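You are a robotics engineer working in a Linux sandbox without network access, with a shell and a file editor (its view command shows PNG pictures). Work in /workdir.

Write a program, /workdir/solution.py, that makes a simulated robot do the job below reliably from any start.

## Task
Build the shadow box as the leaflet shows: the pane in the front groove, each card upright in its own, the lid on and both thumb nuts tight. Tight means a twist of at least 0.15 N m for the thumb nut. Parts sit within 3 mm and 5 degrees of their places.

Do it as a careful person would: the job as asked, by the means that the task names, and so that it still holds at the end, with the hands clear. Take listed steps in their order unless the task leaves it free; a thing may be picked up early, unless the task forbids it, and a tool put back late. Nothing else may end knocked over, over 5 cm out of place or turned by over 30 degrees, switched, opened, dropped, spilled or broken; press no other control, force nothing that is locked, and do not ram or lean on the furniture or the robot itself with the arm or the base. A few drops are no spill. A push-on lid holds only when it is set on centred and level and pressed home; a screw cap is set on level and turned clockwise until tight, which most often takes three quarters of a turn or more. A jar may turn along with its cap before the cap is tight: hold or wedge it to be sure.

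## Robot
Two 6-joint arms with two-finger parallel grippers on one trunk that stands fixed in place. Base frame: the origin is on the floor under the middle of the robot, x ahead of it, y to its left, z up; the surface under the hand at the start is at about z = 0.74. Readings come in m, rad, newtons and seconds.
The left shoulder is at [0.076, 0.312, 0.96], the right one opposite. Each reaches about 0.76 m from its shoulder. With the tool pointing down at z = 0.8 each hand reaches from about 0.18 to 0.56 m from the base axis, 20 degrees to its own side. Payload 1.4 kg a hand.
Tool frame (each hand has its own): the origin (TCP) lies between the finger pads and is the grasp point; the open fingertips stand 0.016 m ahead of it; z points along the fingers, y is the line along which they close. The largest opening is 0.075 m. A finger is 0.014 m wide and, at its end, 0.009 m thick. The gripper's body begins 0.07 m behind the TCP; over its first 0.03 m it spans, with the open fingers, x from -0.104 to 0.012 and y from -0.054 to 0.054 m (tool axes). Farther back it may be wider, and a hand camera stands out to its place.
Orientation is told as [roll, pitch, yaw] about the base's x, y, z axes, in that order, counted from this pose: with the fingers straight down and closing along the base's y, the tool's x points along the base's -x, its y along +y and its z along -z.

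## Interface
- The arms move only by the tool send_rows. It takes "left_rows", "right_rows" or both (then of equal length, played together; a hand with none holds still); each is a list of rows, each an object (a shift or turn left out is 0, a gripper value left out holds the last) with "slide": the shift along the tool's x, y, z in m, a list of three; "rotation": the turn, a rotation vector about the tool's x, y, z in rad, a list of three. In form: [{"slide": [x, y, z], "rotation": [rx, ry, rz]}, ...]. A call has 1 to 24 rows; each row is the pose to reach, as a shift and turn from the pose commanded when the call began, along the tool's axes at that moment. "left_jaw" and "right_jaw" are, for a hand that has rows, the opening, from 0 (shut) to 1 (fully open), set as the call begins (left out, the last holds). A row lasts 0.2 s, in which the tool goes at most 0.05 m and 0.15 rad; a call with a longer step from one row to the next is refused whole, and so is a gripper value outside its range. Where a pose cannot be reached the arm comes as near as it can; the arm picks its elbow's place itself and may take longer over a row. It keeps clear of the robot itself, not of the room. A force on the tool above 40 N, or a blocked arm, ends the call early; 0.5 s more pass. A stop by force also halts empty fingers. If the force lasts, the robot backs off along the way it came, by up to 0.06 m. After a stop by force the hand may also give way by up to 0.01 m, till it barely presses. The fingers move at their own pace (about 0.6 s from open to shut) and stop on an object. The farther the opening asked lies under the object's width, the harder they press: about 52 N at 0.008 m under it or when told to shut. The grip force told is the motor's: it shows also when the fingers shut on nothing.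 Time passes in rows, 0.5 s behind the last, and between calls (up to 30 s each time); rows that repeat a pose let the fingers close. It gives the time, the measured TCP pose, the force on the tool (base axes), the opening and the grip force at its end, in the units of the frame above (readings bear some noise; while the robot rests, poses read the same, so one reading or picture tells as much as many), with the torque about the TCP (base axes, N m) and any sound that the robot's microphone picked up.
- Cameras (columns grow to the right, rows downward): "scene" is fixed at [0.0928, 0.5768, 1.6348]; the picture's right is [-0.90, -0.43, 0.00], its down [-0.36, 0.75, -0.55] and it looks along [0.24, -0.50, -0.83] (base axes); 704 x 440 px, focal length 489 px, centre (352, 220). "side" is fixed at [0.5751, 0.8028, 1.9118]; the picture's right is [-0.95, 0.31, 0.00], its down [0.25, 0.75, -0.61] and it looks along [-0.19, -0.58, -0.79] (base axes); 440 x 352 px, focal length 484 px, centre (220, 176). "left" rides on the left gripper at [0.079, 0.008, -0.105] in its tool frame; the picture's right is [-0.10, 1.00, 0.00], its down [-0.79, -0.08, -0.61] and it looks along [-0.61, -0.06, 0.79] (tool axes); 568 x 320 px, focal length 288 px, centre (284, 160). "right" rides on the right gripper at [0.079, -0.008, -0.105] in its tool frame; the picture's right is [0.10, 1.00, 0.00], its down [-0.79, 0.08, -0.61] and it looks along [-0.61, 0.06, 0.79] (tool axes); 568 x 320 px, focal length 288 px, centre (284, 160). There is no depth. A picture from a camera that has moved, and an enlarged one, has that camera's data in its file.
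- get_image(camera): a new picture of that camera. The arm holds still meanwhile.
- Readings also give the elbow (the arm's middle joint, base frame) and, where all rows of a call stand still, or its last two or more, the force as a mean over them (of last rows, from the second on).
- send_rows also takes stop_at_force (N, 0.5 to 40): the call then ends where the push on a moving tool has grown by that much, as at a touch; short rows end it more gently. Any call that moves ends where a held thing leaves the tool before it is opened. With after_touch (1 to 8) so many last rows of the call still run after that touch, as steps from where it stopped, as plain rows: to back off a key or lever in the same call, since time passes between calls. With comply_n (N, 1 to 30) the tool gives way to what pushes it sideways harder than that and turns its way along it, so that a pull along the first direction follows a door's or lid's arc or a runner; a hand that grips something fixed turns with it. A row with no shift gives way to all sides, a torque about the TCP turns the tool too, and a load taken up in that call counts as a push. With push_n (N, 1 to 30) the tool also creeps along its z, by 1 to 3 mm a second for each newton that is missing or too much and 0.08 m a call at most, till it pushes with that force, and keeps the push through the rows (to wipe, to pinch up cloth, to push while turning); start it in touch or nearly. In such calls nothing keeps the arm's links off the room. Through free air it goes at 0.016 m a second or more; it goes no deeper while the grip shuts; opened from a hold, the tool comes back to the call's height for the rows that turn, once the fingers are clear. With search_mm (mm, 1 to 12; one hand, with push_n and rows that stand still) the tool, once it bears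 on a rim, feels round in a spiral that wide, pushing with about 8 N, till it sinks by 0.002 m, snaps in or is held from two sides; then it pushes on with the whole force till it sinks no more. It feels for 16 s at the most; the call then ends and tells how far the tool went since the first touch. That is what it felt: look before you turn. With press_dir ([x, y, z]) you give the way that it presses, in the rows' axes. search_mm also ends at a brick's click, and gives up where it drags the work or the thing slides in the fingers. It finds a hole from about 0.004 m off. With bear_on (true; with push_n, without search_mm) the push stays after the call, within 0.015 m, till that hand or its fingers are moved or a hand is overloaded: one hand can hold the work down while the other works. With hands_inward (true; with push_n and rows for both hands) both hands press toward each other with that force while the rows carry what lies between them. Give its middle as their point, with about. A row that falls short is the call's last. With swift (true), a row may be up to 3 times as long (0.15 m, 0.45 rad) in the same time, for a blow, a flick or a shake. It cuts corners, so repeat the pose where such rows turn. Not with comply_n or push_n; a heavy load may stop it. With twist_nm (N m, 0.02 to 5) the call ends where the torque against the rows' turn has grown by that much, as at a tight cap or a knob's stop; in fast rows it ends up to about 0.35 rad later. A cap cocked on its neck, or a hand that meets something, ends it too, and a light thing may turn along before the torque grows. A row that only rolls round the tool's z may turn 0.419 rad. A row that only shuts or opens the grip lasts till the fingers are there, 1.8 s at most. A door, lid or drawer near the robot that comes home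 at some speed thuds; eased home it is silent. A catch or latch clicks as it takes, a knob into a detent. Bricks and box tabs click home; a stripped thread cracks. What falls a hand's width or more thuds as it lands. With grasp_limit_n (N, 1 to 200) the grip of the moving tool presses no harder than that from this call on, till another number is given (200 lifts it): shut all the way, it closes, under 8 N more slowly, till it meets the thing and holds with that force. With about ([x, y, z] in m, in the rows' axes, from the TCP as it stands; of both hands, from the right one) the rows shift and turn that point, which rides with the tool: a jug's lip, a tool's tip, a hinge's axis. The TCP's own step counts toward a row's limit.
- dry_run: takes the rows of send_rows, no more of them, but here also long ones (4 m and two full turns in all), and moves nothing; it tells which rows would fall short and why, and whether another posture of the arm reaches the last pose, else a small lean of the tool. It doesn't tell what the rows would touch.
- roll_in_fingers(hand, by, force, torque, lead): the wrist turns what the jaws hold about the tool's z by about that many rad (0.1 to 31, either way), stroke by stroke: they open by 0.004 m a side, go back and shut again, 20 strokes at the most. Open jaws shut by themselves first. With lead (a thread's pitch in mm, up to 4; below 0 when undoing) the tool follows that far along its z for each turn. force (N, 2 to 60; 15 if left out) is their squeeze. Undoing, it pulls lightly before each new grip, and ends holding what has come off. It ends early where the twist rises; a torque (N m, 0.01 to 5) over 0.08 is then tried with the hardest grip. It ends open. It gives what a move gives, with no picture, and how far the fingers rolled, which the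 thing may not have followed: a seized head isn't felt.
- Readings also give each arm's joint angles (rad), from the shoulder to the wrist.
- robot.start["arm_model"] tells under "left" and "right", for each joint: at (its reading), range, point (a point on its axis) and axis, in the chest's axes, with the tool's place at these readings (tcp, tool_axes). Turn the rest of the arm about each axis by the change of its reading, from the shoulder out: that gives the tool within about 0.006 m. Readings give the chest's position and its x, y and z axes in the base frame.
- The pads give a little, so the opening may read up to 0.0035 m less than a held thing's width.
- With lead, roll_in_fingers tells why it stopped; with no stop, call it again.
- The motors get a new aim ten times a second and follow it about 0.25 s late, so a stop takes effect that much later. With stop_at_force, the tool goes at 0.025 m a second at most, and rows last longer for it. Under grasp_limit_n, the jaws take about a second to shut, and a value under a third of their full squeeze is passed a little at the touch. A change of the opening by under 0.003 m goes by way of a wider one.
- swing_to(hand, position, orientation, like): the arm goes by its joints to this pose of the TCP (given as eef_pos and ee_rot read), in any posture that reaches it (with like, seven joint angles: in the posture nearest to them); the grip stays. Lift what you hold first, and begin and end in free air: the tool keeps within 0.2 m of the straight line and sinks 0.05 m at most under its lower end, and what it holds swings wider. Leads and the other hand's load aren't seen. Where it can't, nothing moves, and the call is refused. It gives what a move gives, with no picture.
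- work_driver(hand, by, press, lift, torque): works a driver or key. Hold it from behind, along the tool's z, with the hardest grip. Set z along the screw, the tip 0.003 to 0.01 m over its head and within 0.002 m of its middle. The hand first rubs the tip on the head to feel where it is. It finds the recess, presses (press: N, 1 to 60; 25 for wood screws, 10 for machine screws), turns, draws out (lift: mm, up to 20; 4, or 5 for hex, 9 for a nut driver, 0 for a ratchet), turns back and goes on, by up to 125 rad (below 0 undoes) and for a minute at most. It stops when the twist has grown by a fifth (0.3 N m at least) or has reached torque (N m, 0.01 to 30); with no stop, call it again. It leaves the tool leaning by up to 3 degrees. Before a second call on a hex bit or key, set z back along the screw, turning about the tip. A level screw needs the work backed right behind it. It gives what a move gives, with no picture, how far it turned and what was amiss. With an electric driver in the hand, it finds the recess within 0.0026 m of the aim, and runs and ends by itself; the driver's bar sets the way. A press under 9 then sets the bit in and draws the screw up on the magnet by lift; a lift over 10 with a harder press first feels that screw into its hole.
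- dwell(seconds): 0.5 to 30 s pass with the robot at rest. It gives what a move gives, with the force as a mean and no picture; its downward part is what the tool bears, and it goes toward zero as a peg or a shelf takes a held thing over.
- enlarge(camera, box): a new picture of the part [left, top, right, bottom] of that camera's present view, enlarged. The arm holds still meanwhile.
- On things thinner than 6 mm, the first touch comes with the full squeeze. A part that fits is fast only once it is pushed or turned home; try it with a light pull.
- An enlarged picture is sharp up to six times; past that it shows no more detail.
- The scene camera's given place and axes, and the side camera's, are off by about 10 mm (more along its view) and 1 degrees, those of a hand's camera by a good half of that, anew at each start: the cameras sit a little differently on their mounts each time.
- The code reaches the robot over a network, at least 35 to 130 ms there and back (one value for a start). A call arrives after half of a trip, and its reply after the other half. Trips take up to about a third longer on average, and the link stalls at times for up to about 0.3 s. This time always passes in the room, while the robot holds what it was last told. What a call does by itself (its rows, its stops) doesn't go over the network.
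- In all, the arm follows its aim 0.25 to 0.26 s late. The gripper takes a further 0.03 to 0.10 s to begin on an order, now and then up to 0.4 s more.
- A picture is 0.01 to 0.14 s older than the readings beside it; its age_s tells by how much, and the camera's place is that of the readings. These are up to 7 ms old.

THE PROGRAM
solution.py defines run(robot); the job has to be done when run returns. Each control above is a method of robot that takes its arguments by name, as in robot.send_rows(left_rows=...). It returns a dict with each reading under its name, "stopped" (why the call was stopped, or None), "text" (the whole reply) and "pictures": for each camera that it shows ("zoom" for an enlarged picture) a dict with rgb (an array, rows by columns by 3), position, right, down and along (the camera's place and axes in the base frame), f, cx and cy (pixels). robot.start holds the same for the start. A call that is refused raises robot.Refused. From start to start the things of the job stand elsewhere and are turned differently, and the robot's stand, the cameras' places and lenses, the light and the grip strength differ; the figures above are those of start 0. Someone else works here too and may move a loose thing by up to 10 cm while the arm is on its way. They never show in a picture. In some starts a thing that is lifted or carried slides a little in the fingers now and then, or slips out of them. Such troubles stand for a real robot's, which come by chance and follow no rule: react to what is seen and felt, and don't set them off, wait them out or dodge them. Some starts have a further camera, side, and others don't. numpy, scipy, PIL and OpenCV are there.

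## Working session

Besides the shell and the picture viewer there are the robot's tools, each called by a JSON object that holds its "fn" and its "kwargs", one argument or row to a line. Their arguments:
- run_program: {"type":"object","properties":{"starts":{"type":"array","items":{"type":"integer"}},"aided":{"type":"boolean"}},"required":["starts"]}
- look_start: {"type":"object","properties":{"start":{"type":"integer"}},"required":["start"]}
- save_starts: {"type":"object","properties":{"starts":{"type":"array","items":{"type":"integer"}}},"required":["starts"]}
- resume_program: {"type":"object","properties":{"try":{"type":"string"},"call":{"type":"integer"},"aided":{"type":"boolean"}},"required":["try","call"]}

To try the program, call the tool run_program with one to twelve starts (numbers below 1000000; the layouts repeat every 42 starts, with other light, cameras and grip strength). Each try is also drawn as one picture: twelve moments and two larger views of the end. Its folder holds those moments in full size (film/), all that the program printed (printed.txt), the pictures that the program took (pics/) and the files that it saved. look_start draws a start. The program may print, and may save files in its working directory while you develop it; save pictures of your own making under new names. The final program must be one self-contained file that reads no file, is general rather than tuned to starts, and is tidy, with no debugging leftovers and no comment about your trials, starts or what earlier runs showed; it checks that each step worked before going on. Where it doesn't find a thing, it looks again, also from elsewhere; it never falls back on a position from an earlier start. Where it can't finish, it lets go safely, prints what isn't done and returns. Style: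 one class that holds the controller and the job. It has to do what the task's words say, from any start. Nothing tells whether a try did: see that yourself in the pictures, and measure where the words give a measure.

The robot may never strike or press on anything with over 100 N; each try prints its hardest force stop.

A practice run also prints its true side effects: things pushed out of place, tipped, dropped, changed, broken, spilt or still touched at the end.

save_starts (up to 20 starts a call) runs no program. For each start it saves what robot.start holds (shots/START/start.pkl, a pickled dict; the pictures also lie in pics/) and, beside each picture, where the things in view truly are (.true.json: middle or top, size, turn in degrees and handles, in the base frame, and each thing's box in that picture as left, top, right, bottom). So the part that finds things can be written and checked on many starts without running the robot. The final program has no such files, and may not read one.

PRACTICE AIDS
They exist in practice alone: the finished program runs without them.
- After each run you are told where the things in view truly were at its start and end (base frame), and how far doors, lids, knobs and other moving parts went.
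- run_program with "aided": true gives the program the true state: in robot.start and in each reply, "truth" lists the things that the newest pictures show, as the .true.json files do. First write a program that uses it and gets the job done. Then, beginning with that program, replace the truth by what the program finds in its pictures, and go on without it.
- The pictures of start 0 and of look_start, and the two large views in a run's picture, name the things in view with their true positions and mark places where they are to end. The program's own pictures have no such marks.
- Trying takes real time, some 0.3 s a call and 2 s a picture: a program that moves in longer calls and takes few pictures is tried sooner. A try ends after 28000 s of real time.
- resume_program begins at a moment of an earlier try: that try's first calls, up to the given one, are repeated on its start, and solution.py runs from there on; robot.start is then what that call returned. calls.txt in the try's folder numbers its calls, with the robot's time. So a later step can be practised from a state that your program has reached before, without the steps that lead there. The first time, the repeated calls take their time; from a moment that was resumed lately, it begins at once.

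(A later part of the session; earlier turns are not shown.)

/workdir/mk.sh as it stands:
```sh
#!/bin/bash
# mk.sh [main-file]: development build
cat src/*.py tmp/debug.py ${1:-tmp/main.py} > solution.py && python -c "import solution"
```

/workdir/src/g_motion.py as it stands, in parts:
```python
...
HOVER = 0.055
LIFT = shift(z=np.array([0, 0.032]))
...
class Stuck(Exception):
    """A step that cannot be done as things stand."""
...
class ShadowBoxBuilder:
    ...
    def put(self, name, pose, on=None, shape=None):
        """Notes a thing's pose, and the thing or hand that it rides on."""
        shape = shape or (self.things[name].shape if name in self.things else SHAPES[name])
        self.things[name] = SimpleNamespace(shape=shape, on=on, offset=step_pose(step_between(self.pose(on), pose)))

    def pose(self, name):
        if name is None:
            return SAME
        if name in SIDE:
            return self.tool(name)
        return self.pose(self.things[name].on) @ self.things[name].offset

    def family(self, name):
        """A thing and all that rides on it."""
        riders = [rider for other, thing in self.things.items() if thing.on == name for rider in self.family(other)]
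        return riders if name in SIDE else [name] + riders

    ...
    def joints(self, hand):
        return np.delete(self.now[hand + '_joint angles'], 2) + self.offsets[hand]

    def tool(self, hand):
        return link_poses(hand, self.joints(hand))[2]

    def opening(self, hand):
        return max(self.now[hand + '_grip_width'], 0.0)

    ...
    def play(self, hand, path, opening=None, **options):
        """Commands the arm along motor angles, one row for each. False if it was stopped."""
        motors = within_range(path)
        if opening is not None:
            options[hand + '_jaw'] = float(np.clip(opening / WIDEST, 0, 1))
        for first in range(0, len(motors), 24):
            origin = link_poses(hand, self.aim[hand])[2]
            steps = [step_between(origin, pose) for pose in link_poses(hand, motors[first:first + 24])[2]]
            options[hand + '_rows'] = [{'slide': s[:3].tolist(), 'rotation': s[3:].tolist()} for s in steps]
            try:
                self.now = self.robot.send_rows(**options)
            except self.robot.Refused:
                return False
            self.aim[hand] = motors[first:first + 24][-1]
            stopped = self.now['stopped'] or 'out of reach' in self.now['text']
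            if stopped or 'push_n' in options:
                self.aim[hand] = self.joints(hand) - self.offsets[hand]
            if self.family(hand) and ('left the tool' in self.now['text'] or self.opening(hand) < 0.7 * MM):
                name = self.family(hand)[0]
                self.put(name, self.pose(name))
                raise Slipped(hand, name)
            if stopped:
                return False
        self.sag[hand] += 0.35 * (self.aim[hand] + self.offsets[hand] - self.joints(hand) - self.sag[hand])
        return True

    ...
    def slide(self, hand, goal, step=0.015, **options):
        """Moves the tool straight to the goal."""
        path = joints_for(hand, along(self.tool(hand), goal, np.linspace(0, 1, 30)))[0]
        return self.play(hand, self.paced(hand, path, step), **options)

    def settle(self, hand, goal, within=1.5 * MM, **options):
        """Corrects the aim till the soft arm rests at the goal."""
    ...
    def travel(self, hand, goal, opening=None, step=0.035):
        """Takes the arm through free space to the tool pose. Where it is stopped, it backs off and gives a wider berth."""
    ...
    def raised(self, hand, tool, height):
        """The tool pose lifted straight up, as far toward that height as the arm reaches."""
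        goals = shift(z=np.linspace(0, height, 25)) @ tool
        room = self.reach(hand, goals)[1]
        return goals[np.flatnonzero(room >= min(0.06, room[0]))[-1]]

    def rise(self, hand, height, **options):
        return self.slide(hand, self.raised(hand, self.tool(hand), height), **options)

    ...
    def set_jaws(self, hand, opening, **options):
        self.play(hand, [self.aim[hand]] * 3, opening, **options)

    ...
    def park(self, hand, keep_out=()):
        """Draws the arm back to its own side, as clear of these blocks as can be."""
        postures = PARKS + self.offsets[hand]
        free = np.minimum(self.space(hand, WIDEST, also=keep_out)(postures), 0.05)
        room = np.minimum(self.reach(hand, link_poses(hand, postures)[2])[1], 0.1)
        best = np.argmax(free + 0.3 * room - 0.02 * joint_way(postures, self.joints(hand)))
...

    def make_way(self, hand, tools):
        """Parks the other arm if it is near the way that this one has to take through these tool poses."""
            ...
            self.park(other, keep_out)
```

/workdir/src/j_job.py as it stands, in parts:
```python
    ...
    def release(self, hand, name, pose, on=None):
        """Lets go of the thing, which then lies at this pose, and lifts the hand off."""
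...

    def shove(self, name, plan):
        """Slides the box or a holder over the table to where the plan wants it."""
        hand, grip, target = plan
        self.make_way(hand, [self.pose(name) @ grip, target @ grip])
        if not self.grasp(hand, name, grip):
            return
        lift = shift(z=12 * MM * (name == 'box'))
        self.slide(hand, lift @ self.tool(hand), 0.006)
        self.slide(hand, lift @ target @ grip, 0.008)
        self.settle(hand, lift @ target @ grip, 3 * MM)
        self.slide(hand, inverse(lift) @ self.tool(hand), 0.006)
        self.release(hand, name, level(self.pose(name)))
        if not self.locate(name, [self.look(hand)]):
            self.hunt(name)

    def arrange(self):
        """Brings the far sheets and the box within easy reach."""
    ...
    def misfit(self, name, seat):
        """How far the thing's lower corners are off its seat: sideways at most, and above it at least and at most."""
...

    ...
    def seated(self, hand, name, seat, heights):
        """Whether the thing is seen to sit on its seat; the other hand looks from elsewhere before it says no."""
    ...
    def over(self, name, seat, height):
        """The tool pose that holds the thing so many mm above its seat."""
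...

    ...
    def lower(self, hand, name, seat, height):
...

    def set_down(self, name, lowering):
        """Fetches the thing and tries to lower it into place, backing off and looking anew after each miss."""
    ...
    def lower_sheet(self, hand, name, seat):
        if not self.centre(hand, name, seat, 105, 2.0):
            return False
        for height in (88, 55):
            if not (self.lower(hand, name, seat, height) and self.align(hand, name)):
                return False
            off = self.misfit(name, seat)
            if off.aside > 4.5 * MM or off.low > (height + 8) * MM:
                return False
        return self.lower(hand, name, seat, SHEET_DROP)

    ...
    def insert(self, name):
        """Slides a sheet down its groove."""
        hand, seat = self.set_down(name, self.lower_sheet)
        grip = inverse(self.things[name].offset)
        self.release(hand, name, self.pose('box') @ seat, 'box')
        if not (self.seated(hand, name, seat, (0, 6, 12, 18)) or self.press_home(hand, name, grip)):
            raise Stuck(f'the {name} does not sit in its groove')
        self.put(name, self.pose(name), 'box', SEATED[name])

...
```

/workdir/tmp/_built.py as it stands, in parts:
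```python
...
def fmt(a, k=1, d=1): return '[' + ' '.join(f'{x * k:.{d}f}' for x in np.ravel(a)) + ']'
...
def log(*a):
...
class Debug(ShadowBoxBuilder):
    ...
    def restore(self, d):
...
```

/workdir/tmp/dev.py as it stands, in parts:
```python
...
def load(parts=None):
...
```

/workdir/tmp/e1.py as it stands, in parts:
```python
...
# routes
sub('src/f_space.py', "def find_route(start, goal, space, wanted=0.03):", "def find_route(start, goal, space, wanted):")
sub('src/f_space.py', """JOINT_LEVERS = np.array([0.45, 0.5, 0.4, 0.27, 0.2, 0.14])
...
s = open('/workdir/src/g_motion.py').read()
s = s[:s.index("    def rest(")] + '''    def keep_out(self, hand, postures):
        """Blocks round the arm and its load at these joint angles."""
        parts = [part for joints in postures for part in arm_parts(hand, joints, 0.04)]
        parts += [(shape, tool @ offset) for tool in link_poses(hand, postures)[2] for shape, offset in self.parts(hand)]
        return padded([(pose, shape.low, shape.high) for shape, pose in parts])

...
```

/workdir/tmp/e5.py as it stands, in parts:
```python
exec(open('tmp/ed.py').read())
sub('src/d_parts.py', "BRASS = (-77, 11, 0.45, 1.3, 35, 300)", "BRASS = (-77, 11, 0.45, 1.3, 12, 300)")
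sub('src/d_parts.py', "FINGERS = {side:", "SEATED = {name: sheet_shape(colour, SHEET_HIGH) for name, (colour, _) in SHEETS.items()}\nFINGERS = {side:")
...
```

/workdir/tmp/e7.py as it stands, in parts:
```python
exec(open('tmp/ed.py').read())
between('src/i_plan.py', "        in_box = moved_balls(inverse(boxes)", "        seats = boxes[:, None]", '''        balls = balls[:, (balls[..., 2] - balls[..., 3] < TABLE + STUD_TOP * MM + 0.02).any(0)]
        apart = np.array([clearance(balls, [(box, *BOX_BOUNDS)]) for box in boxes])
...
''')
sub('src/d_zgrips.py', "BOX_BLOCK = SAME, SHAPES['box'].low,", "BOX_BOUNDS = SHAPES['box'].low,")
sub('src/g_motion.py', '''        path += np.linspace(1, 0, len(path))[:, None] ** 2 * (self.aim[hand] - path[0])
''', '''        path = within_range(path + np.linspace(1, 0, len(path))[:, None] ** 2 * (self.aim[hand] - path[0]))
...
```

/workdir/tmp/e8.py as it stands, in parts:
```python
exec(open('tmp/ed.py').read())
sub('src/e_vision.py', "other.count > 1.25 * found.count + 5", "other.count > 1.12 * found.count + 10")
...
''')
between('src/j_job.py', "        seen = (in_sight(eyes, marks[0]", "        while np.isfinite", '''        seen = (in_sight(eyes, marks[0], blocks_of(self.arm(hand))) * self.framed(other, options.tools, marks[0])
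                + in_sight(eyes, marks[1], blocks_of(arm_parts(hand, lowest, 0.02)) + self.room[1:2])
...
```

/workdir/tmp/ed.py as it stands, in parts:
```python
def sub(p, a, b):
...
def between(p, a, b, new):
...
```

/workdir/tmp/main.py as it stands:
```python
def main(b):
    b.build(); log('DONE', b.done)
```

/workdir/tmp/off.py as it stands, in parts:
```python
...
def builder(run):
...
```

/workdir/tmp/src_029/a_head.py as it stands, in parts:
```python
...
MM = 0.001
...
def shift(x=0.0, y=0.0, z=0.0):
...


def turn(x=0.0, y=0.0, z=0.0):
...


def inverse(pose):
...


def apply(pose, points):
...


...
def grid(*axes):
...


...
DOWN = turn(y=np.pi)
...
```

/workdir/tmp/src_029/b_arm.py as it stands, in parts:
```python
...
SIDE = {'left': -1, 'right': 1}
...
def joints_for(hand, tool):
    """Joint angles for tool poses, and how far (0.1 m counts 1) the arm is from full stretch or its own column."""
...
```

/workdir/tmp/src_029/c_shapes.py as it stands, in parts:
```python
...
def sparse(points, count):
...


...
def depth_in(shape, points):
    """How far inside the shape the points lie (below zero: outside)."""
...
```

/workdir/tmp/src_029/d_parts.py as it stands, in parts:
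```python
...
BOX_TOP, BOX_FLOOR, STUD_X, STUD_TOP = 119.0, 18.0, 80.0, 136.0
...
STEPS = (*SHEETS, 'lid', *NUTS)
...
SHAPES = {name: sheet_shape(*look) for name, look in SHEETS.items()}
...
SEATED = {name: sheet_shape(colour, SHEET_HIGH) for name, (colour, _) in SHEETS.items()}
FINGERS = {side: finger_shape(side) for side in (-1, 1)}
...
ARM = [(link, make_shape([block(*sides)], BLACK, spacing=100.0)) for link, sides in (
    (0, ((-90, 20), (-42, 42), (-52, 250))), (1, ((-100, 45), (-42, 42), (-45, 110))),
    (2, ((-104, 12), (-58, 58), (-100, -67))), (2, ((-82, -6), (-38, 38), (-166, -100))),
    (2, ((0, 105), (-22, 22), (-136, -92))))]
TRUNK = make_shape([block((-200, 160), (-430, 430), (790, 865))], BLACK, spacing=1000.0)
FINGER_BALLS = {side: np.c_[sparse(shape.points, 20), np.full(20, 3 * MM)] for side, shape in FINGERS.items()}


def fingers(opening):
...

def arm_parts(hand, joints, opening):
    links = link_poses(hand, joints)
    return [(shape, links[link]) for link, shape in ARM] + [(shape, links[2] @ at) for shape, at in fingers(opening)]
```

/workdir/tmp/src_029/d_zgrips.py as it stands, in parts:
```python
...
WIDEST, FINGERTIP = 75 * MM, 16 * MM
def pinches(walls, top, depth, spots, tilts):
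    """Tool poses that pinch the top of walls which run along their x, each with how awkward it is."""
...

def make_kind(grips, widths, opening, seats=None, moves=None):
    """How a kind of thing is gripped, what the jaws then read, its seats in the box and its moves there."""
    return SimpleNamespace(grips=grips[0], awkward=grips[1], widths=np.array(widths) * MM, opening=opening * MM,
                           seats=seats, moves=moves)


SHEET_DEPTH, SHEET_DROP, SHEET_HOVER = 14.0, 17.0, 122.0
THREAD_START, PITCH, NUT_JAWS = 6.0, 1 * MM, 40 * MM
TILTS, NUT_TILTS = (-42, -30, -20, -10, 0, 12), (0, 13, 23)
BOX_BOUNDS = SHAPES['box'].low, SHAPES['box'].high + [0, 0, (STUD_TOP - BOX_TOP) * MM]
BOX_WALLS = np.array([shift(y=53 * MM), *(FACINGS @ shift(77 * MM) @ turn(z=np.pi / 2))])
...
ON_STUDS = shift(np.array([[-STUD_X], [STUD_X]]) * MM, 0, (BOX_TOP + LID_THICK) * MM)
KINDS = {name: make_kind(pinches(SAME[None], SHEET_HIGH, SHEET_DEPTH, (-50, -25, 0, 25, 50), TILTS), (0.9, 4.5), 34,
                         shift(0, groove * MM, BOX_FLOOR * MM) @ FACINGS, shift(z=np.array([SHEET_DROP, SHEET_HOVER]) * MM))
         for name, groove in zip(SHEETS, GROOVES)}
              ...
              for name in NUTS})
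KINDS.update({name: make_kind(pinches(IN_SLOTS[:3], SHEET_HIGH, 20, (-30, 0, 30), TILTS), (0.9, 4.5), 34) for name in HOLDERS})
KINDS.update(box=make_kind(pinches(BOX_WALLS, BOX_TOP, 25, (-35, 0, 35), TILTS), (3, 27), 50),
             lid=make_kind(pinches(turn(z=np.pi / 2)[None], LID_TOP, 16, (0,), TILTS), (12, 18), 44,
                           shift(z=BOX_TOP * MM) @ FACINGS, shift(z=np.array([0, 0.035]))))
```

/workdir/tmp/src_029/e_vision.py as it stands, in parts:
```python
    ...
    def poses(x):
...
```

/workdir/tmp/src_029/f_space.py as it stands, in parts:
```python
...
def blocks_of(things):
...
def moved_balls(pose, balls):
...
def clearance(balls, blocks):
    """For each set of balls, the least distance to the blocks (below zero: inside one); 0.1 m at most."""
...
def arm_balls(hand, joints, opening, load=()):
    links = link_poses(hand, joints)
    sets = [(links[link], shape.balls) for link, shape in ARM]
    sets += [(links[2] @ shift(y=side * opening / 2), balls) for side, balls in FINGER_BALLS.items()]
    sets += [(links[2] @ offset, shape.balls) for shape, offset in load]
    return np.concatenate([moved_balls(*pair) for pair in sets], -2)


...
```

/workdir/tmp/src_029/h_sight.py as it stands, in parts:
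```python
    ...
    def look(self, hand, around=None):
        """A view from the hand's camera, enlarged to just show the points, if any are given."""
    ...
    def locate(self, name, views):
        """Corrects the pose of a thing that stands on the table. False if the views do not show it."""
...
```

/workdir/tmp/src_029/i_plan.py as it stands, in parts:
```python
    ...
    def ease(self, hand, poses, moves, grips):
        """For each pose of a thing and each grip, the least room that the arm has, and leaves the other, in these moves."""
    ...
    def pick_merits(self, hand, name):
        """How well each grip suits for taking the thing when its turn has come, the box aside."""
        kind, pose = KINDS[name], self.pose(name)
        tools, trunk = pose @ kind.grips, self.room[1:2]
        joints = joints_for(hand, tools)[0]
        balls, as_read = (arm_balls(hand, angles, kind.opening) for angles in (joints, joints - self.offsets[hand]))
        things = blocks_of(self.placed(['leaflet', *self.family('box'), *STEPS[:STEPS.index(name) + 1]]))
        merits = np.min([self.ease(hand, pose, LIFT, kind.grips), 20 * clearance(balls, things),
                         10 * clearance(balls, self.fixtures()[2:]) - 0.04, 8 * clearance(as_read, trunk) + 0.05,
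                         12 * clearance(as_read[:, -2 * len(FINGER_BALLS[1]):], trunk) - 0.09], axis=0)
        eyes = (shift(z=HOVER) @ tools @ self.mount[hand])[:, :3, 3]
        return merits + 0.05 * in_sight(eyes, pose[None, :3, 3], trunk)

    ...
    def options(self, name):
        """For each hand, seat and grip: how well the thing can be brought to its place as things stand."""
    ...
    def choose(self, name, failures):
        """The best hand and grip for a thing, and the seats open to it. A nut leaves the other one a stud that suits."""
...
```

```bash
cd /workdir && grep -B3 -A3 'SLIPPED' runs/030_start{20,21,22,23,24,26,27,28,30,31}/log.txt | cut -c6-190; cat > tmp/x1.py <<'E'
RESUME = ('030_start21', 45)
def main(b):
    global VERBOSE; VERBOSE = False
    hand = 'right'; b.park('left')
    def probe(at, top, deep):
        b.slide(hand, shift(z=top) @ at); b.settle(hand, shift(z=top) @ at, MM); f0 = b.now[hand + '_ft_force'][2]; sag = b.aim[hand] + b.offsets[hand] - b.joints(hand)
        for h in np.arange(top, deep, -2 * MM):
            b.play(hand, [joints_for(hand, shift(z=h) @ at)[0] - b.offsets[hand] + sag])
            if b.now[hand + '_ft_force'][2] > f0 + 5: break
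        r = inverse(box) @ b.tool(hand) @ shift(z=FINGERTIP); F = b.now[hand + '_ft_force']
        b.slide(hand, shift(z=top) @ at)
        return r, F
    g = lambda d, yaw, x=0: shift(x, 0.056 + d, BOX_TOP * MM) @ turn(z=yaw) @ DOWN @ shift(z=-FINGERTIP)
    box = b.pose('box'); yaw = -np.pi / 2
    b.travel(hand, shift(z=0.06) @ box @ g(0.0, yaw), 0.04); b.locate('box', [b.look(hand)]); box = b.pose('box'); b.set_jaws(hand, 0.004)
    top = -0.02; b.slide(hand, shift(z=0.01) @ box @ g(0.054, yaw))
    for d in (54, 57, 64, 70, 76, 82, 88, 94, 100):
        r, F = probe(box @ g(d * MM, yaw), top, -0.09); log('side', d, fmt((r[:3, 3] - [0, 0.056, BOX_TOP * MM]), 1e3), fmt(box[:3, :3].T @ F))
        top = r[2, 3] - BOX_TOP * MM + 0.005
    b.rise(hand, 0.12)
    yaw = 0; b.travel(hand, shift(z=0.03) @ box @ g(0.0, yaw)); top = 0.006
    for d in (11.5, 12.5, 13.5, 20, 22, 24, 26, 29, 33):
        r, F = probe(box @ g(d * MM, yaw, -0.02), top, -0.08); log('back', d, fmt((r[:3, 3] - [0, 0.056, BOX_TOP * MM]), 1e3), fmt(box[:3, :3].T @ F), b.opening(hand))
        top = r[2, 3] - BOX_TOP * MM + 0.008
    b.rise(hand, 0.1)
E
./mk.sh tmp/x1.py
```

```text
030_start27/log.txt-272   540s     slide r [-0.8 0.8 -24.9] left [-0.6 -1.0 1.5][0.2 0.3 0.1] F [-0.1 1.9 0.8] w 43.5
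030_start27/log.txt-273   541s   grasped True w 14.9
030_start27/log.txt-274   543s   ! send_rows | stopped in row 7 (right hand): the held thing left the tool; the commanded pose is now the measured one
030_start27/log.txt:274   543s SLIPPED ['lid']
030_start27/log.txt-274   543s ==  slipped real 1656s cpu 288s
030_start27/log.txt-275   543s []
030_start27/log.txt-277   546s     slide r [0.0 0.0 7.5] left [0.3 -0.5 -1.2][0.1 0.1 0.0] F [-2.0 -2.6 -0.5] w 43.6

030_start27/log.txt-434   909s     slide r [0.4 -0.6 -24.4] left [-1.3 -0.2 -0.3][-0.1 -0.1 0.1] F [0.3 0.0 1.5] w 43.9
030_start27/log.txt-435   910s   grasped True w 23.0
030_start27/log.txt-436   912s   ! send_rows | stopped in row 8 (right hand): the held thing left the tool; the commanded pose is now the measured one
030_start27/log.txt:436   912s SLIPPED ['second nut']
030_start27/log.txt-436   912s ==  slipped real 2166s cpu 358s
030_start27/log.txt-437   912s []
030_start27/log.txt-439   916s     slide r [0.0 0.0 60.0] left [0.2 -0.6 -2.0][-0.0 0.0 0.1] F [0.4 0.2 -1.6] w 43.6
```

{"fn": "resume_program", "kwargs": {
  "try": "030_start21",
  "call": 45,
  "aided": false
}}

```text
start 21: the program ran to its end; ended at 303 s after 244 calls; force stops 0; side effects: none; picture: runs/033_start21/film.png
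truly, at the start (base frame, m): box frame middle [0.413, -0.077, 0.808], turned 146.0 degrees; front pane middle [0.368, -0.265, 0.796], turned -88.0 degrees; snow card middle [0.409, 0.133, 0.796], turned -83.0 degrees; fir card middle [0.416, -0.263, 0.796], turned -88.0 degrees; village card middle [0.361, 0.127, 0.796], turned -83.0 degrees; hill card middle [0.463, -0.262, 0.796], turned -88.0 degrees; mountain card middle [0.456, 0.139, 0.796], turned -83.0 degrees; sky card middle [0.511, -0.26, 0.796], turned -88.0 degrees; backing card middle [0.504, 0.145, 0.796], turned -83.0 degrees; frame lid middle [0.255, 0.15, 0.753], turned -84.0 degrees; thumb nut middle [0.225, -0.138, 0.747], turned 24.0 degrees; thumb nut middle [0.279, -0.347, 0.747], turned 127.0 degrees; card holder middle [0.433, 0.136, 0.754], turned -83.0 degrees; card holder middle [0.439, -0.262, 0.754], turned -88.0 degrees; shadow box leaflet middle [0.68, -0.133, 0.873], turned -89.0 degrees
truly, at the end (base frame, m): box frame middle [0.413, -0.077, 0.808], turned 146.0 degrees; front pane middle [0.369, -0.265, 0.796], turned -88.0 degrees; snow card middle [0.409, 0.133, 0.796], turned -83.0 degrees; fir card middle [0.416, -0.263, 0.796], turned -88.0 degrees; village card middle [0.361, 0.127, 0.796], turned -83.0 degrees; hill card middle [0.463, -0.262, 0.796], turned -88.0 degrees; mountain card middle [0.456, 0.139, 0.796], turned -83.0 degrees; sky card middle [0.511, -0.26, 0.796], turned -88.0 degrees; backing card middle [0.504, 0.145, 0.796], turned -83.0 degrees; frame lid middle [0.255, 0.15, 0.753], turned -84.0 degrees; thumb nut middle [0.225, -0.138, 0.747], turned 24.0 degrees; thumb nut middle [0.279, -0.347, 0.747], turned 127.0 degrees; card holder middle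 [0.439, -0.262, 0.754], turned -88.0 degrees; shadow box leaflet middle [0.68, -0.133, 0.873], turned -89.0 degrees; card holder middle [0.433, 0.136, 0.754], turned -83.0 degrees; ribbon reel middle [0.285, 0.505, 0.749], turned -80.0 degrees
```

```bash
cd /workdir && cut -c1-170 runs/033_start21/log.txt
```

```text
 46    97s     travel l [0.332 0.227 1.023] left [-2.2 -0.5 -0.5] room 0.54 free 63 w 74.9
 47   101s     travel r [0.379 -0.128 0.935] left [0.3 0.3 0.3] room 0.26 free 59 w 39.7
 48   101s   find box [48] share 0.72 n 491 [2.1 0.3 0.1][-0.5 -0.1 -0.1] 0.2s
 71   122s side 54 [1.1 56.2 -50.4] [-0.3 -0.1 7.5]
 78   127s side 57 [0.6 58.7 -50.5] [0.7 1.6 6.4]
 88   135s side 64 [0.2 65.3 -50.4] [2.0 2.2 6.1]
 97   142s side 70 [0.0 69.3 -50.7] [-1.1 0.8 6.3]
104   148s side 76 [0.4 77.6 -50.6] [1.1 0.1 6.2]
119   160s side 82 [-0.5 82.6 -64.5] [-0.2 1.1 5.6]
126   166s side 88 [0.1 89.1 -64.7] [0.8 2.0 10.9]
137   174s side 94 [1.0 95.3 -64.8] [-0.3 1.7 6.6]
151   186s side 100 [-1.3 98.3 -78.5] [0.9 -0.3 5.7]
153   191s     travel r [0.377 -0.128 0.905] left [-1.2 -1.0 -0.9] room 0.17 free 30 w 3.8
166   202s back 11.5 [-18.3 12.6 -12.8] [-0.7 -0.2 7.1] 0.004
173   208s back 12.5 [-20.3 12.2 -2.8] [4.9 1.1 23.3] 0.0038
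199   228s back 13.5 [-19.2 14.3 -28.3] [2.2 0.5 9.5] 0.0042
211   238s back 20 [-20.1 21.2 -30.4] [0.5 -0.1 8.3] 0.0038
232   255s back 22 [-20.2 22.6 -50.7] [1.1 0.2 9.6] 0.0038
243   264s back 24 [-20.4 24.9 -50.3] [0.6 -0.7 7.1] 0.0037
253   272s back 26 [-20.6 26.7 -50.5] [2.2 3.7 7.1] 0.0042
278   292s back 29 [-19.9 30.4 -75.7] [-0.2 1.0 1.4] 0.0042
288   301s back 33 [-18.9 33.5 -80.3] [-0.2 1.4 4.6] 0.0042
289   303s end real 124s cpu 4s
```

```bash
cd /workdir && python - <<'E'
exec(open('tmp/ed.py').read())
sub('src/d_parts.py', """FINGER_BALLS = {side: np.c_[sparse(shape.points, 20), np.full(20, 3 * MM)] for side, shape in FINGERS.items()}
""", """# What a finger touches is a stack of blocks: where each begins along the tool, its width and its thickness.
FINGER_STEPS = ((16, 7, 9.5), (3.5, 31, 11), (-14, 55, 20), (-34, 80, 26), (-48.5, 97, 28))
""")
sub('src/d_parts.py', """def arm_parts(hand""", """def finger_balls(opening, spacing=0.07):
    \"\"\"Balls of no size on the steps of both fingers.\"\"\"
    points = np.vstack([grid(*[np.linspace(a * MM, b * MM, 2 + int((b - a) * MM / spacing))
                               for a, b in ((-wide, 7), (0, thick))], (z * MM,), (0,)) for z, wide, thick in FINGER_STEPS])
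    return np.vstack([(points + [0, opening / 2, 0, 0]) * [1, side, 1, 1] for side in FINGERS])


def arm_parts(hand""")
sub('src/f_space.py', """    sets = [(links[link], shape.balls) for link, shape in ARM]
    sets += [(links[2] @ shift(y=side * opening / 2), balls) for side, balls in FINGER_BALLS.items()]
""", """    sets = [(links[link], shape.balls) for link, shape in ARM] + [(links[2], finger_balls(opening))]
""")
sub('src/i_plan.py', "12 * clearance(as_read[:, -2 * len(FINGER_BALLS[1]):], trunk) - 0.09]", "12 * clearance(as_read[:, -len(finger_balls(0)):], trunk) - 0.1]")
sub('src/d_zgrips.py', '''def make_kind(''', '''def clear_of(shape, grips, opening):
    """Those of the grips whose open fingers do not meet the shape."""
    free = depth_in(shape, apply(grips[0], finger_balls(opening * MM, 5 * MM)[:, :3])).max(1) < -3 * MM
    return grips[0][free], grips[1][free]


def make_kind(''')
sub('src/d_zgrips.py', "(-50, -25, 0, 25, 50), TILTS), (0.9, 4.5), 34,", "(-50, -25, 0, 25, 50), TILTS), (0.9, 4.5), 28,")
sub('src/d_zgrips.py', "(-30, 0, 30), TILTS), (0.9, 4.5), 34)", "(-30, 0, 30), TILTS), (0.9, 4.5), 28)")
sub('src/d_zgrips.py', "make_kind(pinches(BOX_WALLS, BOX_TOP, 25, (-35, 0, 35), TILTS), (3, 27), 50)", "make_kind(clear_of(SHAPES['box'], pinches(BOX_WALLS, BOX_TOP, 25, (-35, 0, 35), TILTS), 50), (3, 27), 50)")
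sub('src/d_zgrips.py', "LID_TOP, 16, (0,), TILTS)", "LID_TOP, 16, (0,), TILTS[1:])")
sub('src/g_motion.py', "self.sag[hand] += 0.35 * (self.aim[hand] + self.offsets[hand] - self.joints(hand) - self.sag[hand])", "lag = np.clip(self.aim[hand] + self.offsets[hand] - self.joints(hand), -0.06, 0.06)\n        self.sag[hand] += 0.35 * (lag - self.sag[hand])")
sub('src/j_job.py', "lift = shift(z=12 * MM * (name == 'box'))", "lift = shift(z=26 * MM * (name == 'box'))")
between('src/j_job.py', "        return self.lower(hand, name, seat, SHEET_DROP)", "        self.put(name, self.pose(name), 'box', SEATED[name])", '''        heights = np.arange(55, 5, -1)
        height = heights[self.above_box(self.over(name, seat, heights)) > 2 * MM].min(initial=55)
        with suppress(Slipped):
            self.lower(hand, name, seat, height)
        return not self.family(hand) or self.misfit(name, seat).low < (height + 10) * MM

    def above_box(self, tools):
        """How far the shut fingers are from the box and its studs at these tool poses."""
        blocks = blocks_of((SHAPES[part], self.pose('box')) for part in ('box', 'studs'))
        return clearance(moved_balls(tools, finger_balls(3 * MM, 4 * MM)), blocks)

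    def press_home(self, hand, name):
        """Presses on a sheet's top with the shut fingers. True if it is felt to be down in its groove."""
        kind, pose = KINDS[name], self.pose(name)
        tool = pose @ kind.grips[np.argmax(self.ease(hand, pose, LIFT, kind.grips) - 4 * kind.awkward)]
        self.make_way(hand, [tool])
        for _ in range(2):
            self.travel(hand, self.raised(hand, tool, HOVER), 0)
            self.slide(hand, shift(z=(SHEET_DEPTH - 3) * MM) @ tool, 0.005, stop_at_force=10)
            height = self.above_box(self.tool(hand))
            self.rise(hand, HOVER)
            if height < 1.5 * MM:
                return True
        return False

    def insert(self, name):
        """Slides a sheet down its groove."""
        hand, seat = self.set_down(name, self.lower_sheet)
        self.release(hand, name, self.pose('box') @ seat, 'box')
        if not (self.seated(hand, name, seat, (0, 6, 12, 18)) or self.press_home(hand, name)):
            raise Stuck(f'the {name} does not sit in its groove')
''')
E
cat > tmp/t1.py <<'E'
exec(open('/workdir/tmp/off.py').read())
print(len(finger_balls(0)), len(finger_balls(0, .004)), len(KINDS['box'].grips))
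sags = []
for run in sorted(glob.glob('/workdir/runs/030_start*')) + sorted(glob.glob('/workdir/runs/027_start*')):
    try: st = pickle.load(open(run + '/dump.pkl', 'rb'))[0]
    except: continue
    sags.append(np.max([abs(s['sag'][h]) for s in st.values() for h in SIDE], axis=0))
print(np.array(sags).round(3))
b = builder('/workdir/runs/030_start25'); b.restore(b.replay.states[92]); b.now = [c[3] for c in b.replay.calls if c[0] <= 92 and 'left_joint angles' in c[3]][-1]
for name in ('backing', 'hill'):
    out = []
    for g in KINDS[name].grips:
        hs = np.arange(55, 5, -1); out.append(hs[b.above_box(b.pose('box') @ KINDS[name].seats[0] @ shift(z=hs * MM) @ g) > 2 * MM].min(initial=55))
    print(name); print(np.reshape(out, (10, 6)))
E
python tmp/t1.py
```

```text
48 1238 84
[[0.008 0.013 0.014 0.029 0.019 0.031]
 [0.007 0.016 0.016 0.015 0.015 0.015]
 [0.014 0.036 0.034 0.047 0.065 0.012]
 [0.007 0.015 0.023 0.015 0.027 0.025]
 [0.005 0.015 0.014 0.021 0.041 0.011]
 [0.011 0.008 0.019 0.015 0.016 0.011]
 [0.007 0.013 0.027 0.014 0.009 0.009]
 [0.009 0.014 0.024 0.015 0.007 0.011]
 [0.004 0.115 0.238 0.132 0.01  0.009]
 [0.003 0.005 0.009 0.009 0.014 0.003]
 [0.005 0.015 0.015 0.064 0.06  0.015]
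 [0.007 0.013 0.021 0.039 0.055 0.024]
 [0.009 0.023 0.021 0.049 0.033 0.021]
 [0.022 0.011 0.011 0.018 0.028 0.019]
 [0.005 0.011 0.025 0.018 0.009 0.02 ]
 [0.018 0.015 0.015 0.018 0.014 0.019]
 [0.004 0.01  0.012 0.012 0.011 0.007]
 [0.008 0.017 0.02  0.027 0.02  0.016]
 [0.009 0.023 0.053 0.042 0.045 0.017]
 [0.007 0.012 0.03  0.017 0.028 0.013]
 [0.013 0.017 0.02  0.081 0.046 0.018]
 [0.007 0.015 0.016 0.01  0.011 0.017]
 [0.018 0.017 0.017 0.016 0.031 0.01 ]]
backing
[[22 21 20 19 18 19]
 [22 21 20 19 18 19]
 [22 21 20 19 18 19]
 [22 21 20 19 18 19]
 [22 21 20 19 18 19]
 [22 21 20 19 18 19]
 [22 21 20 19 18 19]
 [22 21 20 19 18 19]
 [22 21 20 19 18 19]
 [22 21 20 19 18 19]]
hill
[[22 21 20 19 18 19]
 [22 21 20 19 22 29]
 [22 21 20 19 18 19]
 [22 21 20 19 18 19]
 [22 21 20 19 18 19]
 [22 21 20 19 18 19]
 [22 21 20 19 18 19]
 [22 21 20 19 18 19]
 [22 21 20 19 22 29]
 [22 21 20 19 18 19]]
```

```bash
cd /workdir && sed -i 's/LID_TOP, 16, (0,), TILTS\[1:\])/LID_TOP, 16, (0,), TILTS)/' src/d_zgrips.py && python - <<'E'
import pickle, numpy as np
from types import SimpleNamespace
st = pickle.load(open('runs/030_start28/dump.pkl','rb'))[0]
for n, s in st.items():
    for h in s['sag']:
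        if abs(s['sag'][h]).max() > .06: print(n, h, s['sag'][h].round(3))
E
grep -n '  ! ' runs/030_start28/log.txt | cut -c1-220 | head
```

```text
349 left [ 0.001  0.115 -0.238  0.132 -0.001 -0.003]
548:471  1014s   ! send_rows | stopped in row 21 (left hand): the torque grew by the amount asked; the commanded pose is now the measured one
554:478  1032s   ! send_rows | stopped in row 19 (left hand): the torque grew by the amount asked; the commanded pose is now the measured one
699:668  1396s   ! send_rows | stopped in row 6 (right hand): the torque grew by the amount asked; the commanded pose is now the measured one
705:675  1413s   ! send_rows | stopped in row 3 (right hand): the torque grew by the amount asked; the commanded pose is now the measured one
709:680  1423s   ! send_rows | stopped in row 9 (right hand): the torque grew by the amount asked; the commanded pose is now the measured one
```

```bash
cd /workdir && awk '$1>=335 && $1<=372' runs/030_start28/log.txt | cut -c1-170; python - <<'E'
import pickle, numpy as np
from types import SimpleNamespace
st, calls = pickle.load(open('runs/030_start28/dump.pkl','rb'))
for c in calls:
    if 344 <= c[0] <= 353 and 'left_eef_pos' in c[3]:
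        r = c[3]; h='left'; print(c[0], c[2], r[h+'_joint angles'], r[h+'_ft_force'], [l for l in r['text'].split('\n') if not l.startswith(('left_', 'right_', 't:', 'chest'))][1:])
E
```

```text
335   715s   find box [334] share 0.62 n 553 [-2.6 3.8 -0.0][0.3 0.6 -0.0] 1.1s
335   715s   find box [335] share 0.58 n 177 [-0.6 1.1 -1.9][0.6 0.2 0.3] 0.9s
335   715s   find lid [335, 334] share 0.74 n 485 [-0.0 -0.2 -0.1][0.0 0.0 0.1] 0.3s
335   715s   find lid [335, 334] share 0.74 n 486 [-0.0 -0.2 -0.1][0.0 0.0 0.1] 0.4s
335   715s   INSPECT lid [0.4 -0.1 -0.0] 
335   715s ==  before first nut real 2078s cpu 392s
335   715s GRASP first nut left [0 0 19] tilt -0
336   721s     travel r [0.329 -0.230 1.178] left [-1.8 -1.1 -0.7] room 0.54 free 100 w 74.7
337   726s     travel l [0.353 -0.107 0.762] left [0.2 -0.2 -1.3] room 0.06 free 5 w 44.2
338   726s   find first nut [338] share 0.58 n 51 [0.5 -3.0 4.0][-0.4 0.2 -0.5] 0.1s
339   728s     slide l [0.8 -3.0 24.4] left [-1.8 1.5 -0.7][0.3 0.0 0.3] F [-1.2 0.7 -0.2] w 44.2
340   730s     slide l [1.2 -2.1 -23.3] left [-2.9 2.6 -2.1][-0.2 -0.6 0.4] F [1.1 -2.6 -1.5] w 44.2
341   730s     slide l [2.1 -3.3 2.1] left [0.8 -0.6 3.0][0.4 0.3 0.1] F [-0.8 0.7 1.7] w 44.2
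342   731s     slide l [-0.4 0.9 -3.0] left [-2.6 2.6 -2.6][-0.2 -0.3 0.2] F [1.3 -2.3 -0.7] w 44.2
343   732s     slide l [2.1 -3.0 2.6] left [-3.1 2.3 -2.0][-0.1 -0.3 0.2] F [-0.2 1.7 -0.7] w 44.2
344   733s     slide l [1.7 -3.4 2.0] left [-6.9 5.4 -6.3][-0.7 -0.9 -0.3] F [1.5 -4.7 4.4] w 44.0
345   734s   grasped True w 22.9
346   736s     slide l [0.0 0.0 16.2] left [-2.2 1.9 -1.8][-0.5 -0.3 -0.1] F [1.8 -3.5 -1.2] w 22.9
347   742s     travel l [0.450 0.089 0.922] left [-26.3 16.4 -10.7] room 0.22 free 43 w 22.9
348   749s     travel r [0.404 -0.129 0.964] left [0.7 1.1 -0.3] room 0.18 free 58 w 74.7
351   750s   find box [350] share 0.64 n 310 [-4.1 -0.3 1.7][-0.7 0.8 0.5] 1.3s
351   750s   find box [351] share 0.57 n 335 [-1.9 -1.9 0.8][-1.8 -0.2 -0.3] 1.2s
351   750s   find left [351, 350] share 0.76 n 106 [-0.9 0.5 1.0][0.0 0.4 -0.2] 0.3s
351   750s   ALIGN True [26.5 -16.9 53.1][0.0 -2.9 0.3] 
352   756s     slide l [-23.4 21.1 -39.6] left [4.2 -15.7 6.9][-0.7 -0.1 0.2] F [4.4 -2.3 1.1] w 22.9
353   756s     slide l [-13.5 9.5 -6.4] left [2.7 -10.5 5.4][-0.5 -0.2 0.2] F [3.1 -2.9 0.7] w 22.9
354   757s     slide l [-9.1 6.2 -5.1] left [2.1 -8.1 4.2][-0.5 -0.2 0.2] F [4.1 -2.5 1.0] w 22.9
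355   758s     slide l [-7.0 4.8 -3.9] left [0.4 -5.2 1.9][-0.4 -0.0 -0.0] F [3.2 -2.7 0.7] w 22.9
356   759s     slide l [-4.7 2.2 -1.7] left [1.0 -3.8 1.4][-0.4 -0.0 -0.1] F [4.0 -2.9 -0.5] w 22.9
358   759s   find box [357] share 0.64 n 303 [-2.0 2.4 1.7][1.2 1.0 0.7] 1.3s
358   759s   find box [358] share 0.65 n 240 [0.9 2.0 -0.1][-0.0 -0.2 0.0] 1.0s
358   759s   find left [358, 357] share 0.70 n 98 [-0.1 0.0 0.1][0.0 0.1 -0.0] 0.2s
358   759s   ALIGN True [1.5 -1.5 14.5][0.4 0.5 -0.1] 
359   763s     slide l [-1.4 1.8 -1.5] left [0.3 -1.9 1.4][0.3 -0.1 0.0] F [3.4 -1.5 0.0] w 22.9
360   764s     slide l [-1.7 1.0 -1.4] left [0.3 -2.0 1.4][0.3 -0.1 -0.0] F [2.1 -3.0 -0.6] w 22.9
361   765s     slide l [-1.8 1.0 -1.4] left [1.0 -1.0 -0.8][0.2 -0.1 -0.1] F [2.7 -1.9 0.1] w 22.9
362   766s     slide l [-0.5 1.3 0.8] left [1.5 -1.9 0.7][0.3 0.3 -0.0] F [2.0 -1.9 -0.1] w 22.9
363   766s     slide l [-1.2 2.1 -0.6] left [0.6 -2.0 0.7][0.3 0.3 0.1] F [1.0 -1.1 0.7] w 22.9
365   766s   find box [364] share 0.65 n 304 [-2.7 0.7 2.0][1.2 1.2 0.6] 1.0s
365   766s   find box [365] share 0.64 n 236 [0.4 0.5 -0.0][0.0 -0.1 0.0] 0.8s
365   766s   find left [365, 364] share 0.68 n 96 [-0.0 -0.0 -0.1][0.1 0.2 0.0] 0.2s
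365   766s   ALIGN True [1.7 -0.9 14.0][0.0 -0.1 0.0] 
366   770s     slide l [-1.5 1.2 -0.9] left [-0.9 0.8 0.4][-0.3 -0.1 0.2] F [3.2 -2.5 -0.2] w 22.9
367   771s     slide l [0.5 -1.2 -0.4] left [-0.0 1.0 0.4][-0.3 -0.2 0.0] F [0.7 -0.9 -1.6] w 22.9
368   772s     slide l [0.9 -0.4 -0.4] left [-0.0 1.0 0.4][-0.3 -0.2 0.0] F [1.6 0.3 -1.4] w 22.9
369   772s     slide l [0.9 -0.4 -0.4] left [-0.0 1.0 0.4][-0.3 -0.2 0.0] F [1.3 0.1 0.3] w 22.9
370   773s     slide l [0.9 -0.4 -0.4] left [-0.6 0.4 -1.1][-0.2 -0.0 -0.2] F [2.8 -2.7 0.3] w 22.9
372   773s   find box [371] share 0.64 n 298 [-2.9 0.4 2.1][1.0 1.3 0.5] 1.2s
372   773s   find box [372] share 0.65 n 236 [-1.0 -0.5 -0.6][-0.1 0.1 0.1] 0.9s
372   773s   find left [372, 371] share 0.71 n 99 [-0.2 -0.1 0.2][0.0 -0.4 0.0] 0.2s
372   773s   ALIGN True [0.1 -0.3 12.2][-0.4 0.3 -0.3] 
344 {'left_rows': 2} [1.025, 1.358, 0.0, 0.499, 1.244, 1.604, -0.667] [1.5, -4.7, 4.4] []
345 {'left_jaw': 0.0, 'left_rows': 3} [1.026, 1.381, 0.0, 0.452, 1.271, 1.607, -0.665] [-0.6, 0.5, 0.8] []
346 {'left_rows': 2} [1.025, 1.361, 0.0, 0.436, 1.316, 1.604, -0.667] [1.8, -3.5, -1.2] []
347 {'left_rows': 19} [0.614, 0.916, 0.0, 0.663, 1.485, 1.621, -1.241] [4.5, -3.2, 0.1] []
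348 {'right_jaw': 1.0, 'right_rows': 16} [0.616, 0.916, 0.0, 0.658, 1.485, 1.621, -1.239] [-1.7, 0.4, -1.6] []
349 {'right_rows': 1} [0.616, 0.916, 0.0, 0.658, 1.485, 1.621, -1.239] [-0.5, 0.7, -0.4] []
352 {'stop_at_force': 12, 'left_rows': 6} [0.6, 0.873, 0.0, 0.869, 1.374, 1.6, -1.258] [4.4, -2.3, 1.1] []
353 {'left_rows': 1} [0.6, 0.836, 0.0, 0.941, 1.337, 1.602, -1.258] [3.1, -2.9, 0.7] []
```

```bash
cd /workdir && sed -i 's/NUT_TILTS = (-42, -30, -20, -10, 0, 12), (0, 13, 23)/NUT_TILTS = (-42, -30, -20, -10, 0, 12), (0, 13, 23, -13)/' src/d_zgrips.py && cat > tmp/pl.py <<'E'
"""planning only, on every layout: merits and hover heights"""
exec(open('/workdir/tmp/off.py').read())
runs = {}
for run in sorted(glob.glob('/workdir/runs/02[5-7]_start*') + glob.glob('/workdir/runs/030_start*') + glob.glob('/workdir/runs/0[4-9]?_start*')):
    if os.path.exists(run + '/log.txt') and '==  survey' in open(run + '/log.txt').read(): runs[int(run.split('start')[-1]) % 42] = run
for k, run in sorted(runs.items())[int(sys.argv[1])::2]:
    b = builder(run); b.restore(b.replay.states[min(b.replay.states)]); out = []
    def shove(name, plan):
        b.put(name, plan[2]); out.append(f'<{name[0]}>')
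    b.shove = shove; t = time.process_time()
    for name in STEPS:
        b.arrange()
        try: hand, grip, seats = b.choose(name, [])
        except Stuck as e: out.append('STUCK'); break
        tool = b.pose(name) @ grip; table = b.options(name)[list(SIDE).index(hand)]
        g = [np.allclose(grip, x) for x in KINDS[name].grips].index(True)
        ok = [any(np.allclose(s, x) for x in seats) for s in KINDS[name].seats]
        hov = (b.raised(hand, tool, HOVER)[2, 3] - tool[2, 3]) * 1e3
        out.append(f'{hand[0]}{table[ok, g].max() * 100:.0f}/{np.degrees(np.arcsin(grip[2, 0])):.0f}' + (f'!{hov:.0f}' if hov < 50 else ''))
        b.put(name, b.pose('box') @ seats[0], 'box'); b.done.append(name)
    print(k, ' '.join(out), f'{time.process_time() - t:.0f}s', flush=True)
E
(OMP_NUM_THREADS=1 python tmp/pl.py 0 > tmp/p0.txt & OMP_NUM_THREADS=1 python tmp/pl.py 1 > tmp/p1.txt; wait); cat tmp/p0.txt tmp/p1.txt | sort -n
```

```text
0 <b> l19/-30 r20/-30 l20/-30 r20/-30 l20/-30 r19/-30 l16/-42 r16/-42 l15/-10 l16/-0 r16/-0 9s
1 <b> l23/-20 r18/-30 l23/-20 r19/-30 l23/-20 r23/12 l18/-20 r24/12 l22/12 r25/-0 r18/-0 19s
2 <p> <b> l11/-42 r24/12 l16/-30 r24/-10 r20/-30 r24/12 l16/-42 r24/12 r25/-0 r25/-0 r25/-0 10s
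3 <v> <b> <b> l0/-42 r14/-30!48 l10/-30 r23/-10 l15/-30 r23/-20 l19/-30 r23/-20 r25/-0 r3/23 r9/-0 15s
4 <v> <p> l19/-30 r20/-20 l20/-30 r20/-30 l20/-30 r18/-30 l16/-42 r16/-42 l23/-20 r22/-0 l15/-0 5s
5 <v> <b> r15/-42 r16/-42 r15/-42 r23/-10 r15/-30 r24/-10 r15/-42 r24/-10 l20/-30 r25/-0 r22/-0 15s
6 <b> l14/-30 r17/-10!44 l20/-30 r24/12 l22/-20 r21/12 l22/-20 r20/-30 r16/-10 r23/-0 r15/-0 9s
7 <p> <b> l22/-20 r24/-10 l23/-20 r24/-10 l23/-20 r23/-20 l22/-20 r23/-20 l24/-10 r22/-13 r22/-0 12s
8 <b> l20/-30 r23/-20 l19/-30 r23/-20 r23/-20 r23/-20 r20/-30 r20/-30 r21/-0 r25/-0 r22/-0 13s
9 <b> l20/-30 r20/12 l22/-20 r24/12 l22/-20 r24/12 l20/-20 r24/12 r21/-10 r25/-0 r25/-0 9s
10 <b> l15/-42 r23/12 l16/-42 r23/-20 l19/-30 r23/-20 l20/-30 r24/-10 l15/-30 r25/-0 r20/-0 12s
12 <b> l23/-10 r24/-10 l23/-20 r24/-10 l22/-20 r23/-10 r22/-20 r23/-20 l17/12 r19/-0 r5/23 18s
13 <b> l23/-20 r20/-30 l23/-20 r24/12 r20/-30 r24/12 r16/-42 r24/12 l20/12 r18/13 r19/-0 14s
14 <b> l15/-20 r22/12 l20/-20 r19/-30 l23/-20 r19/-30 l23/-20 r15/-42 l24/12 r21/-0 r11/13 15s
15 <b> l14/-42 r15/-42 l19/-30 r20/-30 l20/-30 r20/-30 l20/-30 r20/-30 l23/-20 r16/-0 l18/-0 12s
16 r15/-42 r24/-10 r15/-42 r24/-10 l14/-20 r24/12 l20/-20 r23/-20 r18/-0 r23/-0 r13/13 1s
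17 <b> l13/-0!34 r21/-20 l24/-10 r23/-10 l19/-10 r24/-10 r16/-42 r24/-10 l13/-0 r25/-0 r22/13 18s
18 <b> l23/-20 r24/12 r20/-30 r24/12 r23/-20 r24/12 r22/-20 r24/-10 l22/12 r25/-0 r22/13 14s
19 <v> <p> l20/-30 r22/-20 l22/-20 r24/-10 l23/-20 r23/-20 l23/-20 r23/-20 l23/-10 r11/-0 r22/-0 5s
20 <p> <b> l19/-30 r19/-30 l20/-30 r23/-20 l21/-20 r24/-10 l21/-20 r24/-10 r25/-0 r25/-0 r25/-0 14s
21 <b> l23/-20 r23/12 l22/-20 r24/12 r23/-20 r24/12 r20/-30 r24/-10 l19/12 r25/-0 r20/13 9s
22 <b> l20/-30 r24/-10 l20/-30 r24/-10 r23/-10 r24/-10 r19/-30 r24/-10 r18/12 r25/-0 r-1/23 30s
23 <v> <b> l20/-30 r15/-30 l23/-20 r19/-30 l23/-20 r23/-20 l24/-10 r23/-20 l25/-0 r25/-0 l22/-13 11s
24 l14/-30 r23/12 l20/-30 r20/-30 l20/-30 r17/-30 l20/-30 r14/-42 r11/-0 r25/-0 r20/-0 2s
25 <b> r15/-42 r24/-10 r16/-42 r24/-10 r22/-20 r24/-10 r19/-30 r24/-10 r20/12 r19/-0 r7/23 23s
26 <b> l16/-42 r14/-42 l17/-30 r19/-30 l20/-30 r21/-20 l20/-30 r23/-20 l20/-20 l11/-0 r25/-0 8s
27 r15/-42 r24/-10 r19/-30 r24/-10 r23/-20 r23/-10 r22/-20 r23/-20 r20/-0 r18/13 r22/-0 2s
28 <b> l14/-42 r16/-42 l16/-42 r18/-30 l20/-30 r20/-30 l20/-30 r20/-30 l23/-20 l8/-0!2 r15/-0 14s
29 <v> <b> l22/-20 r24/-10 l23/-20 r23/12 l23/-20 r23/12 l23/-20 r23/12 l24/-10 r22/-13 r25/-0 15s
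30 <b> l22/-20 r23/-10 l23/-10 r24/-10 l23/-10 r23/-20 l24/-10 r23/-20 l19/12 r25/-0 r20/-0 8s
31 <b> l21/-20 r23/-20 l23/-20 r23/-20 l23/-10 r24/-10 l23/-20 r24/-10 l21/-0 r23/-0 r22/13 17s
```

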